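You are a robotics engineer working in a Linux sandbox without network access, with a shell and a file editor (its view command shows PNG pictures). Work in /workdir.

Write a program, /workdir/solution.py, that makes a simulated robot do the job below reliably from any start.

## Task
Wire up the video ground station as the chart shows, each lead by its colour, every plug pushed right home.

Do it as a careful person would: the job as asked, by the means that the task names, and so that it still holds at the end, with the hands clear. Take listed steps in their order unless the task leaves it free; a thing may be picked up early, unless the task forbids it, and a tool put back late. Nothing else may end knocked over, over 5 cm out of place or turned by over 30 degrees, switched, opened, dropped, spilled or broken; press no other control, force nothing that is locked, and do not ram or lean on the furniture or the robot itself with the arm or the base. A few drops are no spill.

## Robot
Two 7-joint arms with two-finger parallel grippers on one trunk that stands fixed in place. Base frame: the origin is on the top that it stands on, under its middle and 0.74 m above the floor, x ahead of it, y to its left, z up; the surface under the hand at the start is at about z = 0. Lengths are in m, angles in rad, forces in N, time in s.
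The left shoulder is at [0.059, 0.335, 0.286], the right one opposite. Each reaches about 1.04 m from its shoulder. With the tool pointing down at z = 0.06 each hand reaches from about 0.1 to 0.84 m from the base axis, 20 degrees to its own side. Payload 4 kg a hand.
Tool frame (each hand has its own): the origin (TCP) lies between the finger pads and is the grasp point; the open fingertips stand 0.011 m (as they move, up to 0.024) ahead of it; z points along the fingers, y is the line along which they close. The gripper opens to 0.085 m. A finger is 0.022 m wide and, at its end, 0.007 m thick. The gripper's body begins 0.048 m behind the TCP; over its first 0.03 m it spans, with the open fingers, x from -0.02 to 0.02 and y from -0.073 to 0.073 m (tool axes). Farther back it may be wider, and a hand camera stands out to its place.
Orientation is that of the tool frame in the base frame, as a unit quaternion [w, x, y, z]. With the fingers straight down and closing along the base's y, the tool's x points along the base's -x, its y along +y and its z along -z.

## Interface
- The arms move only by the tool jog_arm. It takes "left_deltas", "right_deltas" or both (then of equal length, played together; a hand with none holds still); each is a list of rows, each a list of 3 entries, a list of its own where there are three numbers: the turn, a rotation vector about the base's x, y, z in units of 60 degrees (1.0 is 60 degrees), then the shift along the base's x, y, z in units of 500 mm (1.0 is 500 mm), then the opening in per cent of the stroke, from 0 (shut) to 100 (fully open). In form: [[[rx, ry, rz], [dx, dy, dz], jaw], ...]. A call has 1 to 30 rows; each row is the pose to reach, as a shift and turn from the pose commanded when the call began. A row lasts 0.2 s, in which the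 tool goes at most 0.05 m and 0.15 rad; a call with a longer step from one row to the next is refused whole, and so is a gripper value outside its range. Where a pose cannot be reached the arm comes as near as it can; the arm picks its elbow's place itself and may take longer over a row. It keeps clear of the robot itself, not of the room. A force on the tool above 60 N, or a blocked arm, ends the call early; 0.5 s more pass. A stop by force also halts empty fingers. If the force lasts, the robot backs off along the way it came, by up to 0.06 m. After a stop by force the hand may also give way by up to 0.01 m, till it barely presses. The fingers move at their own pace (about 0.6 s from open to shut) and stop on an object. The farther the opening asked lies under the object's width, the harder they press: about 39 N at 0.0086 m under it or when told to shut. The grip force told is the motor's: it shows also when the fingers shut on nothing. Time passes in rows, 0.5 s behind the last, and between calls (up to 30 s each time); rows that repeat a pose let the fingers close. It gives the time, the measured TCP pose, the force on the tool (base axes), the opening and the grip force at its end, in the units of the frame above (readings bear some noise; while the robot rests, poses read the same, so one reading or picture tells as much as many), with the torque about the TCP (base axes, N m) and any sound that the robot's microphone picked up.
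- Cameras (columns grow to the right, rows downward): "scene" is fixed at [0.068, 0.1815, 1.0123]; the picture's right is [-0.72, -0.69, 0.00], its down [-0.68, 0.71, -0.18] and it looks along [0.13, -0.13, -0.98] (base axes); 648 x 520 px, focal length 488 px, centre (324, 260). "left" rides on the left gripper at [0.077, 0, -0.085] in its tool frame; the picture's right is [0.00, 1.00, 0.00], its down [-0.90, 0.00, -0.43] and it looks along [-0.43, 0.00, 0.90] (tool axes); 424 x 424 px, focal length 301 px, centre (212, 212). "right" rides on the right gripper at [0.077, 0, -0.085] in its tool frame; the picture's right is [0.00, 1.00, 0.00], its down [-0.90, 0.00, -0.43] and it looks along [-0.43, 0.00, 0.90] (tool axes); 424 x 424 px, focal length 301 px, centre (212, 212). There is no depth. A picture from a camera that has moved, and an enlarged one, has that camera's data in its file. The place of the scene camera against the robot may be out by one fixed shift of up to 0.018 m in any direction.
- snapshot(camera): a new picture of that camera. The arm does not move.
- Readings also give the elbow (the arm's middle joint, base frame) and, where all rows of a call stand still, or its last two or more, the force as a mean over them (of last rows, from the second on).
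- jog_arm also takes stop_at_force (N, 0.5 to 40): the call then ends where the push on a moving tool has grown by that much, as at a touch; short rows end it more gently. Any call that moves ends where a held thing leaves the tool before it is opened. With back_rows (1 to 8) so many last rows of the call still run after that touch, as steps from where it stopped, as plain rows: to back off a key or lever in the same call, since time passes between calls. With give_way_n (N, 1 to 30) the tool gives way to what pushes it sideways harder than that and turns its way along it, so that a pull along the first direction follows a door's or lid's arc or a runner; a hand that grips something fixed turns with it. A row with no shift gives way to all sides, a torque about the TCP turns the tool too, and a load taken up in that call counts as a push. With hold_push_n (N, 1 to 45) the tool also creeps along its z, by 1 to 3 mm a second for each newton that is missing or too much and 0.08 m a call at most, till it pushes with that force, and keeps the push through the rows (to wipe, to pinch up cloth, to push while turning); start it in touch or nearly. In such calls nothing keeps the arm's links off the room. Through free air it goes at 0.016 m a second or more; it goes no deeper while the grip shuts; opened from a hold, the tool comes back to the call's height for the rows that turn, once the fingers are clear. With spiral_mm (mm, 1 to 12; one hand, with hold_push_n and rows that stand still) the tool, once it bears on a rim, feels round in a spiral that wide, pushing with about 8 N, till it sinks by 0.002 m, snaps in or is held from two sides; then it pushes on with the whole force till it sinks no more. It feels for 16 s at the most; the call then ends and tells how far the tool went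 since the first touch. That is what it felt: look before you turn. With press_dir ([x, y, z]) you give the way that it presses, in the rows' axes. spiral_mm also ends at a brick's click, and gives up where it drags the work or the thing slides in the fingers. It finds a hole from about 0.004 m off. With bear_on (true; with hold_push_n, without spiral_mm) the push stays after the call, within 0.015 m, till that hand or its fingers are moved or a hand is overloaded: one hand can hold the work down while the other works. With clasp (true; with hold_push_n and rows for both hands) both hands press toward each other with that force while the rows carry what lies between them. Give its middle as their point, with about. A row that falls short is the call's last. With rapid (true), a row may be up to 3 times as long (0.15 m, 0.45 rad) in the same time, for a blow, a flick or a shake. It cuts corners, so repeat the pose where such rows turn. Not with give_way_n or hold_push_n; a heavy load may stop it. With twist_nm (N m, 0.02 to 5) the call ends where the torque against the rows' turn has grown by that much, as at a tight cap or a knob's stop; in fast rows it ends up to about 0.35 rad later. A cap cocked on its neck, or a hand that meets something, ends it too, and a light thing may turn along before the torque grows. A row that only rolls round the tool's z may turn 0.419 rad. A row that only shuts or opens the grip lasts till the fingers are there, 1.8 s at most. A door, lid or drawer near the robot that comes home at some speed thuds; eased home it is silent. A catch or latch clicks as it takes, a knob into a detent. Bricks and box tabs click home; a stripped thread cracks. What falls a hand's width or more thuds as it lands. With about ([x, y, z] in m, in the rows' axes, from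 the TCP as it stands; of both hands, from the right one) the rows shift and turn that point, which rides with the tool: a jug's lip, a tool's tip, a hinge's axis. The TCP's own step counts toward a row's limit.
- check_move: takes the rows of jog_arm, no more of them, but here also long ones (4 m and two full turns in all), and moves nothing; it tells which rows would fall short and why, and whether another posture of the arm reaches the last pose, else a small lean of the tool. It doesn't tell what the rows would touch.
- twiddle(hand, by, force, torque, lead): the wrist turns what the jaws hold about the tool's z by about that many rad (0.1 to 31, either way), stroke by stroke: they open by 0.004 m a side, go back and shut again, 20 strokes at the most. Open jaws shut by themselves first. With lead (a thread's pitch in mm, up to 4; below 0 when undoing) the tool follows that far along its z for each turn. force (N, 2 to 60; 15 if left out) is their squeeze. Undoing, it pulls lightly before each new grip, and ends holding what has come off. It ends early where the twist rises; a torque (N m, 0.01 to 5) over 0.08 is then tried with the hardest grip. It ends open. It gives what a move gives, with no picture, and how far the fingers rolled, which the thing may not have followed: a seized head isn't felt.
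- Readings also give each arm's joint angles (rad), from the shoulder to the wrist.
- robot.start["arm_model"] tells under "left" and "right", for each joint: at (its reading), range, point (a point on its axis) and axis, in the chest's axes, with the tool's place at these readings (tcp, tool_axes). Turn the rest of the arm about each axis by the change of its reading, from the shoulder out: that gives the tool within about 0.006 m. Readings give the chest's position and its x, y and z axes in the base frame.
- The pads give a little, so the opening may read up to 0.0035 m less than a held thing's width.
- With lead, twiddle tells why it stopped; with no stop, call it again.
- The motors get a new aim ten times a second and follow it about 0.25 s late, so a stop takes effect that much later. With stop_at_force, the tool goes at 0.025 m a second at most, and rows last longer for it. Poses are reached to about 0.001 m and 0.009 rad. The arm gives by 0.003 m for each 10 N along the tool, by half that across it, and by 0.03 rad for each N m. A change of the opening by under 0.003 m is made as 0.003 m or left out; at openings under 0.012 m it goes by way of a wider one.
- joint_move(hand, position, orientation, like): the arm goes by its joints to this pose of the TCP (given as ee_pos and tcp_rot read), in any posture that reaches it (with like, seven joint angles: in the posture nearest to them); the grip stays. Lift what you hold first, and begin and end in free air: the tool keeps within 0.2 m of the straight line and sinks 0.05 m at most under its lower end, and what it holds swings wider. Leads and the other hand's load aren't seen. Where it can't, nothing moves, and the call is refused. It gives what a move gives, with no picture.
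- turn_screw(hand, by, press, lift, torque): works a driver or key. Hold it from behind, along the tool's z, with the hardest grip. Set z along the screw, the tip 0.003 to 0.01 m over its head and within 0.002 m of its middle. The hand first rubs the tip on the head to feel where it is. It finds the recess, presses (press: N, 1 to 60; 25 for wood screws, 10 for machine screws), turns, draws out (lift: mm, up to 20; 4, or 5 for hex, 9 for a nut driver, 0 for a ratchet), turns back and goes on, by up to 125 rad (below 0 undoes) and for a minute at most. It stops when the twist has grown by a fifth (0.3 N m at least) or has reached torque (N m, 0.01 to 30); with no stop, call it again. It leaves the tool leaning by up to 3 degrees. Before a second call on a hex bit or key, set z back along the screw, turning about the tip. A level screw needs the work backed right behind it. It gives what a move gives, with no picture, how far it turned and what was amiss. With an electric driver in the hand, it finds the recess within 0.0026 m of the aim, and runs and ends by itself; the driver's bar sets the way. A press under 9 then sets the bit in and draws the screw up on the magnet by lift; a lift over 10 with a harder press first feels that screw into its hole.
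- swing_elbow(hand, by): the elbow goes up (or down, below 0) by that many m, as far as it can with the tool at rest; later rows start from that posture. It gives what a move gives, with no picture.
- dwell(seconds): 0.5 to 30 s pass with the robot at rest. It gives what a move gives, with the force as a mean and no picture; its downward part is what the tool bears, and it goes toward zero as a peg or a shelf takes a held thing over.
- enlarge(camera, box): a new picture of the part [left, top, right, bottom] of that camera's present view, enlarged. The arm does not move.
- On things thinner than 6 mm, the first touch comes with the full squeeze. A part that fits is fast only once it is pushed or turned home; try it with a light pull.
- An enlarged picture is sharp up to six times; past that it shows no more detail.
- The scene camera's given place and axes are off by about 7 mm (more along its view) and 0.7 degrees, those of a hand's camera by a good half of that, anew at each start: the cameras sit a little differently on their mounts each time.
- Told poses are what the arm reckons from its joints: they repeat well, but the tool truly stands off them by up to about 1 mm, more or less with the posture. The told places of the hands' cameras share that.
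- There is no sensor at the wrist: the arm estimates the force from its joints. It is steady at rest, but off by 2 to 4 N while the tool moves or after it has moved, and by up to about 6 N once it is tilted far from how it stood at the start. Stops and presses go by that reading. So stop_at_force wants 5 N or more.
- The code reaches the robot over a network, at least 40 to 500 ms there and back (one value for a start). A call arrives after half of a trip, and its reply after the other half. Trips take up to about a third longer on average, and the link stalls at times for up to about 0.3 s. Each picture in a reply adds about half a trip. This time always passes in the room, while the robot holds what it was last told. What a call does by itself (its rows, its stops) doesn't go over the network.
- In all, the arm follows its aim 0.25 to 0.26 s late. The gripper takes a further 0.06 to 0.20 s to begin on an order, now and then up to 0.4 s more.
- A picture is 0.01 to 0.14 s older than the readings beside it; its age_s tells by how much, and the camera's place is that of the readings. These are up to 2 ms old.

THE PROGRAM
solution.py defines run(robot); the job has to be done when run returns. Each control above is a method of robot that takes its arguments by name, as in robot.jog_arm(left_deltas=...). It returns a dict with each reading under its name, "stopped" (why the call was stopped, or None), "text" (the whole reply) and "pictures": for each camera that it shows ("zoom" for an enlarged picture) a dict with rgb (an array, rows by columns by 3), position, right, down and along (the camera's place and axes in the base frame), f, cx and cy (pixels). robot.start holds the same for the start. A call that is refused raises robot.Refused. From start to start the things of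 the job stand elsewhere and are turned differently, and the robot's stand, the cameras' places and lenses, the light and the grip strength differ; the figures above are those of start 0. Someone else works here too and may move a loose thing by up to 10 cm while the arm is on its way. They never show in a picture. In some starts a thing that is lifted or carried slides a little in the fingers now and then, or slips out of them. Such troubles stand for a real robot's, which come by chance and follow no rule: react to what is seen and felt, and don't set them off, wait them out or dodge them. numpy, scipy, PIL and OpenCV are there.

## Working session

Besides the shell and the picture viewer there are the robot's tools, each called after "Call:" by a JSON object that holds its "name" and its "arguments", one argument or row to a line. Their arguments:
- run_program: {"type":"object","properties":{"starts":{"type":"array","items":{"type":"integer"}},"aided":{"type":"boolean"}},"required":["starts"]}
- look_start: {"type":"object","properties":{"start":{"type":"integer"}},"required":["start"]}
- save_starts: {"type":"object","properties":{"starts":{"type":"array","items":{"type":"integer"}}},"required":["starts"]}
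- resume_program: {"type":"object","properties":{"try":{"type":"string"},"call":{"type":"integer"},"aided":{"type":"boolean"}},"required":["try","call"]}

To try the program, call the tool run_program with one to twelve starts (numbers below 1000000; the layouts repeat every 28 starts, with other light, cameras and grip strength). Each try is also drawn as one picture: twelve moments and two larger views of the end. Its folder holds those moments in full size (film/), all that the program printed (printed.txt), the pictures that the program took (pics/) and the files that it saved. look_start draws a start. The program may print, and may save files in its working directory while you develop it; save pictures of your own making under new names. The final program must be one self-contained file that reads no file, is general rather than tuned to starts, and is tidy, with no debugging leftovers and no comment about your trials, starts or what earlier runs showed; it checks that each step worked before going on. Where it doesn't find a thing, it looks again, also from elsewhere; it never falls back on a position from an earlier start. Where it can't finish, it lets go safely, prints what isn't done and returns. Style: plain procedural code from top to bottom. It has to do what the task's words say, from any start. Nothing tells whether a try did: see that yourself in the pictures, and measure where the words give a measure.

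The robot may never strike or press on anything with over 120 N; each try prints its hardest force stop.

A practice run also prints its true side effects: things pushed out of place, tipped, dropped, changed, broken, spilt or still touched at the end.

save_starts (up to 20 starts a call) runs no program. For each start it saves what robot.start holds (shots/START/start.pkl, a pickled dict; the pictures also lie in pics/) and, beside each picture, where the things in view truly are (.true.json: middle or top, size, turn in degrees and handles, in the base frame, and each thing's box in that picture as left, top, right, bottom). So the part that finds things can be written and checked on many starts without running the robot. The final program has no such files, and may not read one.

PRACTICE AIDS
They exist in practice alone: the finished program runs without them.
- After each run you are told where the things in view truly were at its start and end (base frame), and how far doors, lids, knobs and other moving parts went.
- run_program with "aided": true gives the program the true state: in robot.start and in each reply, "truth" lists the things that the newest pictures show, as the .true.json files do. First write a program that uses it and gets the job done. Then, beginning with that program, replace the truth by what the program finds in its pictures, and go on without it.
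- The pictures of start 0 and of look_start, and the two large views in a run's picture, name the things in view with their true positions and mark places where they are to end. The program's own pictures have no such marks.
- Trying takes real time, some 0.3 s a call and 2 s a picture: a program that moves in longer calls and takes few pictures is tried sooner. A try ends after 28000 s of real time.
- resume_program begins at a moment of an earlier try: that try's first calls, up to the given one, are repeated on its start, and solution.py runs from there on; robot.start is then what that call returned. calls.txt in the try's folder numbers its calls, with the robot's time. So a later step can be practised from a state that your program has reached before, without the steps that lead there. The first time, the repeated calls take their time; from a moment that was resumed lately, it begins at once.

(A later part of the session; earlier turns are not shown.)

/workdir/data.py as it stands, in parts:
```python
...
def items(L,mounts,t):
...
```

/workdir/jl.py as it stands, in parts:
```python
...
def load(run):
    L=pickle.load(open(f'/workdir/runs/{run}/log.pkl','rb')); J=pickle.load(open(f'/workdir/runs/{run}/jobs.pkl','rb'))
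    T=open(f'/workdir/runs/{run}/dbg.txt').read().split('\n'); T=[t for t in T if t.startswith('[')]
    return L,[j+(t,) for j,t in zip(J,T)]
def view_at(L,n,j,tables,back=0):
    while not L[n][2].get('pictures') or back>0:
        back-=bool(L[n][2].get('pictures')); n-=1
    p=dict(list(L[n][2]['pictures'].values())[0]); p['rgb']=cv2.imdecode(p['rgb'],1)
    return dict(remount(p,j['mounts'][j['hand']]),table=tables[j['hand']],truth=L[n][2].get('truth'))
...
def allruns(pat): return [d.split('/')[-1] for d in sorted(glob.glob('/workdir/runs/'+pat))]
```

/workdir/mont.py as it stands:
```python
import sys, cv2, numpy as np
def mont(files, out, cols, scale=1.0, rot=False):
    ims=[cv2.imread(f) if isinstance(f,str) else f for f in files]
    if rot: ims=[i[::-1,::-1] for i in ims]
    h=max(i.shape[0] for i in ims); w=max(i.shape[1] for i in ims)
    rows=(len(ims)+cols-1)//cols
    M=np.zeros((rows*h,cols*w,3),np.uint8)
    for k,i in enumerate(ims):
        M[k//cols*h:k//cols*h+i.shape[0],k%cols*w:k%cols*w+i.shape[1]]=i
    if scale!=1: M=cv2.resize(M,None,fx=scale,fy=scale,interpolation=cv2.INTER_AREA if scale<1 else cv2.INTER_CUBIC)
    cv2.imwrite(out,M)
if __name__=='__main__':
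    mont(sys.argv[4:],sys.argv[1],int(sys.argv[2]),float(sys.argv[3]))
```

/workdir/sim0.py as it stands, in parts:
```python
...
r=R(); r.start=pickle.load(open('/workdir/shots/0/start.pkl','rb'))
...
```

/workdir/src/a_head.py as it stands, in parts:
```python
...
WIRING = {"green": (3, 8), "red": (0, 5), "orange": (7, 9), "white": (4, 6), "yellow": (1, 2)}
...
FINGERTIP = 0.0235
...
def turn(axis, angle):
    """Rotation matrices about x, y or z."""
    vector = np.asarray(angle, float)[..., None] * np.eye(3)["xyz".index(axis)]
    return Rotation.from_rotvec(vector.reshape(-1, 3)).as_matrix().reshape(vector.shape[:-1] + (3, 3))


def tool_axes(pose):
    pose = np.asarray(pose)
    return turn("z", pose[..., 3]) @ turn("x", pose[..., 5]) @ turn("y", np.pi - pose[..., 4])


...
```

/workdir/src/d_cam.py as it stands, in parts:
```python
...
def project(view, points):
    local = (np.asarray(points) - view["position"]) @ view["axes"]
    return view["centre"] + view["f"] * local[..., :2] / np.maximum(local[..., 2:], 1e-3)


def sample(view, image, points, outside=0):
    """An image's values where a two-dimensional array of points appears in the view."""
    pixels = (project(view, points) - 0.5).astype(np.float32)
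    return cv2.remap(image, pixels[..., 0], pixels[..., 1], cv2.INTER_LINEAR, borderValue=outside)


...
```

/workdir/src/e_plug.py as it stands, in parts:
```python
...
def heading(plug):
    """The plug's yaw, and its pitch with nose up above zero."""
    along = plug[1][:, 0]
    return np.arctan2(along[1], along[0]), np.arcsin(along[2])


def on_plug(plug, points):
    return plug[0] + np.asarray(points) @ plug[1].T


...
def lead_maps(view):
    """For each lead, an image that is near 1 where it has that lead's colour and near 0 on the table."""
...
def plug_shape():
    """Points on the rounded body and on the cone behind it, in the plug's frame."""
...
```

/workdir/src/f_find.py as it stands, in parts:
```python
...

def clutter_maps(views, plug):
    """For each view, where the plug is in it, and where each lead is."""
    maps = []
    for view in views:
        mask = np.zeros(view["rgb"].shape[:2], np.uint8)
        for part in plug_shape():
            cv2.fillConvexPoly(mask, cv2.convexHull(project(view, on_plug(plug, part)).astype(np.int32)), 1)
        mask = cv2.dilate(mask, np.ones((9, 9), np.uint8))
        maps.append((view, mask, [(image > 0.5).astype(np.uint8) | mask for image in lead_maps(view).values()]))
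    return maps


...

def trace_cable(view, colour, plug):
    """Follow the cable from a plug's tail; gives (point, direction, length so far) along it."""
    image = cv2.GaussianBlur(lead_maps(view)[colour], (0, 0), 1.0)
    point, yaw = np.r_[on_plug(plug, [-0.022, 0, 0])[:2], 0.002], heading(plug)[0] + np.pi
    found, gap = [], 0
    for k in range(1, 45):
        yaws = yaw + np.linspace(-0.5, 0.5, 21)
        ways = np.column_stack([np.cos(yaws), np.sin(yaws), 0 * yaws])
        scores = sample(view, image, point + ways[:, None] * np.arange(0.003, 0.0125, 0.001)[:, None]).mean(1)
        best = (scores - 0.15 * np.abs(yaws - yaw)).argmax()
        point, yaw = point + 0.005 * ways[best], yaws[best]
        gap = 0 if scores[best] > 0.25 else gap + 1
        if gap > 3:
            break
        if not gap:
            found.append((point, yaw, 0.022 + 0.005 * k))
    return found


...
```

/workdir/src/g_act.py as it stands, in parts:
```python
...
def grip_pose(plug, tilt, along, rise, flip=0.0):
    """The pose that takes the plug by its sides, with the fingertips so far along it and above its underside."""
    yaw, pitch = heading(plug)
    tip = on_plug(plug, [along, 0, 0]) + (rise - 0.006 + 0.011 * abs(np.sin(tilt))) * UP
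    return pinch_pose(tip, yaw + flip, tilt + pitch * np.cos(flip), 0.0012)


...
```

View /workdir/v/a.png

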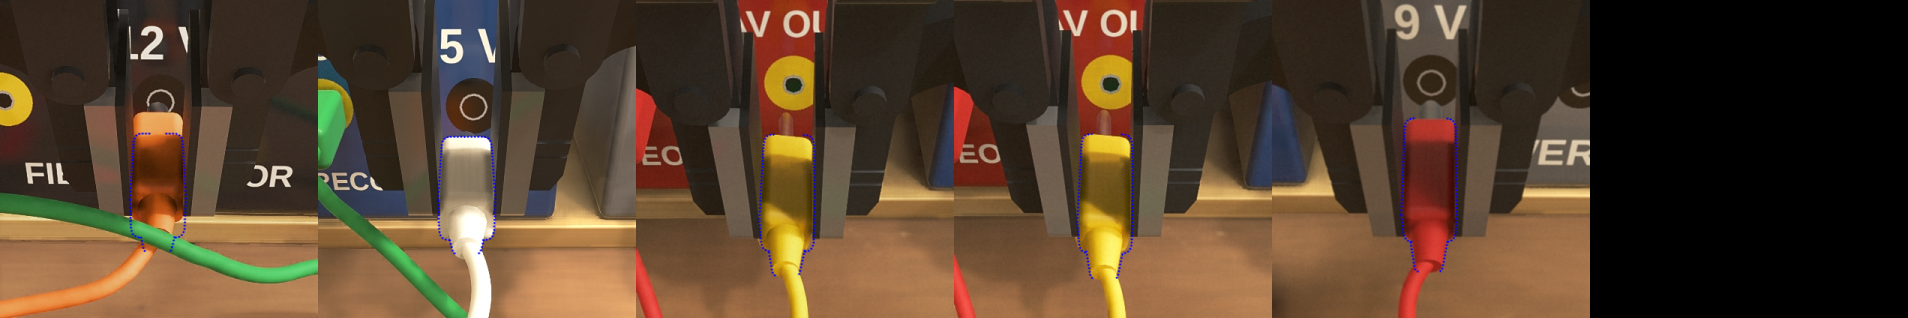

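```bash
cd /workdir; python - <<'E'
s=open('src/f_find.py').read()
i=s.index('def clutter_maps'); j=s.index('def trace_cable')
s=s[:i]+'''def stray_cables(views, colour, plug):
    """Points round the plug where all views agree that a lead is, the plug itself left out."""
    x, y, z = np.meshgrid(np.arange(-0.046, 0.046, 0.002), np.arange(-0.025, 0.026, 0.002), np.arange(0.001, 0.056, 0.002))
    points = plug[0] * [1, 1, 0] + np.stack([x, y, z], -1).reshape(len(x), -1, 3) @ turn("z", heading(plug)[0]).T
    covered, coloured = [], []
    for view in views:
        mask = np.zeros(view["rgb"].shape[:2], np.uint8)
        for part in plug_shape():
            cv2.fillConvexPoly(mask, cv2.convexHull(project(view, on_plug(plug, part)).astype(np.int32)), 1)
        covered.append(sample(view, cv2.dilate(mask, np.ones((9, 9), np.uint8)), points) > 0)
        coloured.append({name: sample(view, image, points) > 0.5 for name, image in lead_maps(view).items()})
    covered, below = np.array(covered), points[..., 2] < plug[0][2] + 0.005
    taken = np.zeros(points.shape[:2], bool)
    for name in WIRING:
        seen = np.array([maps[name] for maps in coloured])
        if name == colour:
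            taken |= (seen | covered).all(0) & (covered.sum(0) <= 1)
        else:
            taken |= (seen | covered & below).all(0) & seen.any(0)
    return points[taken]


def clutter(cables, pose):
    """How many of the points lie in the fingers' way to this pose, or between them."""
    local = (cables - pose[:3]) @ tool_axes(pose)
    return int(((np.abs(local[:, :2]) < [0.013, 0.0185]).all(1) & (local[:, 2] < FINGERTIP - 0.001)).sum())


'''+s[j:]
open('src/f_find.py','w').write(s)
E
cat > ev4.py <<'E'
from jl import *
import sys
R=[]
for run in allruns(sys.argv[1]):
    L,J=load(run)
    for n,k,j,tb,plug,txt in J:
        if k!='measure' or plug is None or float(txt.split()[4])<0.6: continue
        vs=[view_at(L,n,j,tb,b) for b in (2,1,0)]; col=txt.split()[2]
        t0=time.time(); C=stray_cables(vs,col,plug); dt=time.time()-t0
        c=[clutter(C,grip_pose(plug,*w)) for w in ((0.21,-0.004,0.0012),(0.21,-0.004,0.0042))]
        im=vs[1]['rgb'][:,:,::-1].copy()
        g=grip_pose(plug,0.21,-0.004,0.0012); l=(C-g[:3])@tool_axes(g); m=(np.abs(l[:,:2])<[0.013,0.0185]).all(1)&(l[:,2]<FINGERTIP-0.001)
        for u in project(vs[1],C[m]): cv2.circle(im,tuple(u.astype(int)),1,(255,255,0),-1)
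        im=im[::-1,::-1].copy(); cv2.putText(im,f'{run[9:]}:{n} {c}',(4,24),0,0.8,(255,255,255),2)
        R.append((c[0],im))
R.sort(key=lambda r:r[0]); print([r[0] for r in R],dt)
sel=[r[1] for r in R if r[0]>int(sys.argv[2])][:24]
mont(sel,'v/a.png',8,0.56)
E
python ev4.py '012_*' 2
```

```text
[0, 0, 0, 0, 0, 0, 0, 0, 0, 0, 0, 0, 0, 0, 0, 0, 0, 0, 0, 0, 0, 0, 0, 0, 0, 0, 0, 0, 0, 0, 0, 0, 0, 0, 0, 0, 0, 0, 0, 0, 0, 0, 0, 0, 0, 0, 0, 0, 0, 2, 3, 5, 7, 8, 11, 14, 15, 16, 18, 20, 20, 30, 30, 32, 36, 42, 42, 43, 47, 50, 54, 60, 63, 68, 69, 70, 70, 73, 83, 84, 92, 101, 102, 108, 117, 125, 141, 159, 164, 181, 196, 284, 290, 305, 376, 403] 0.1209416389465332
```

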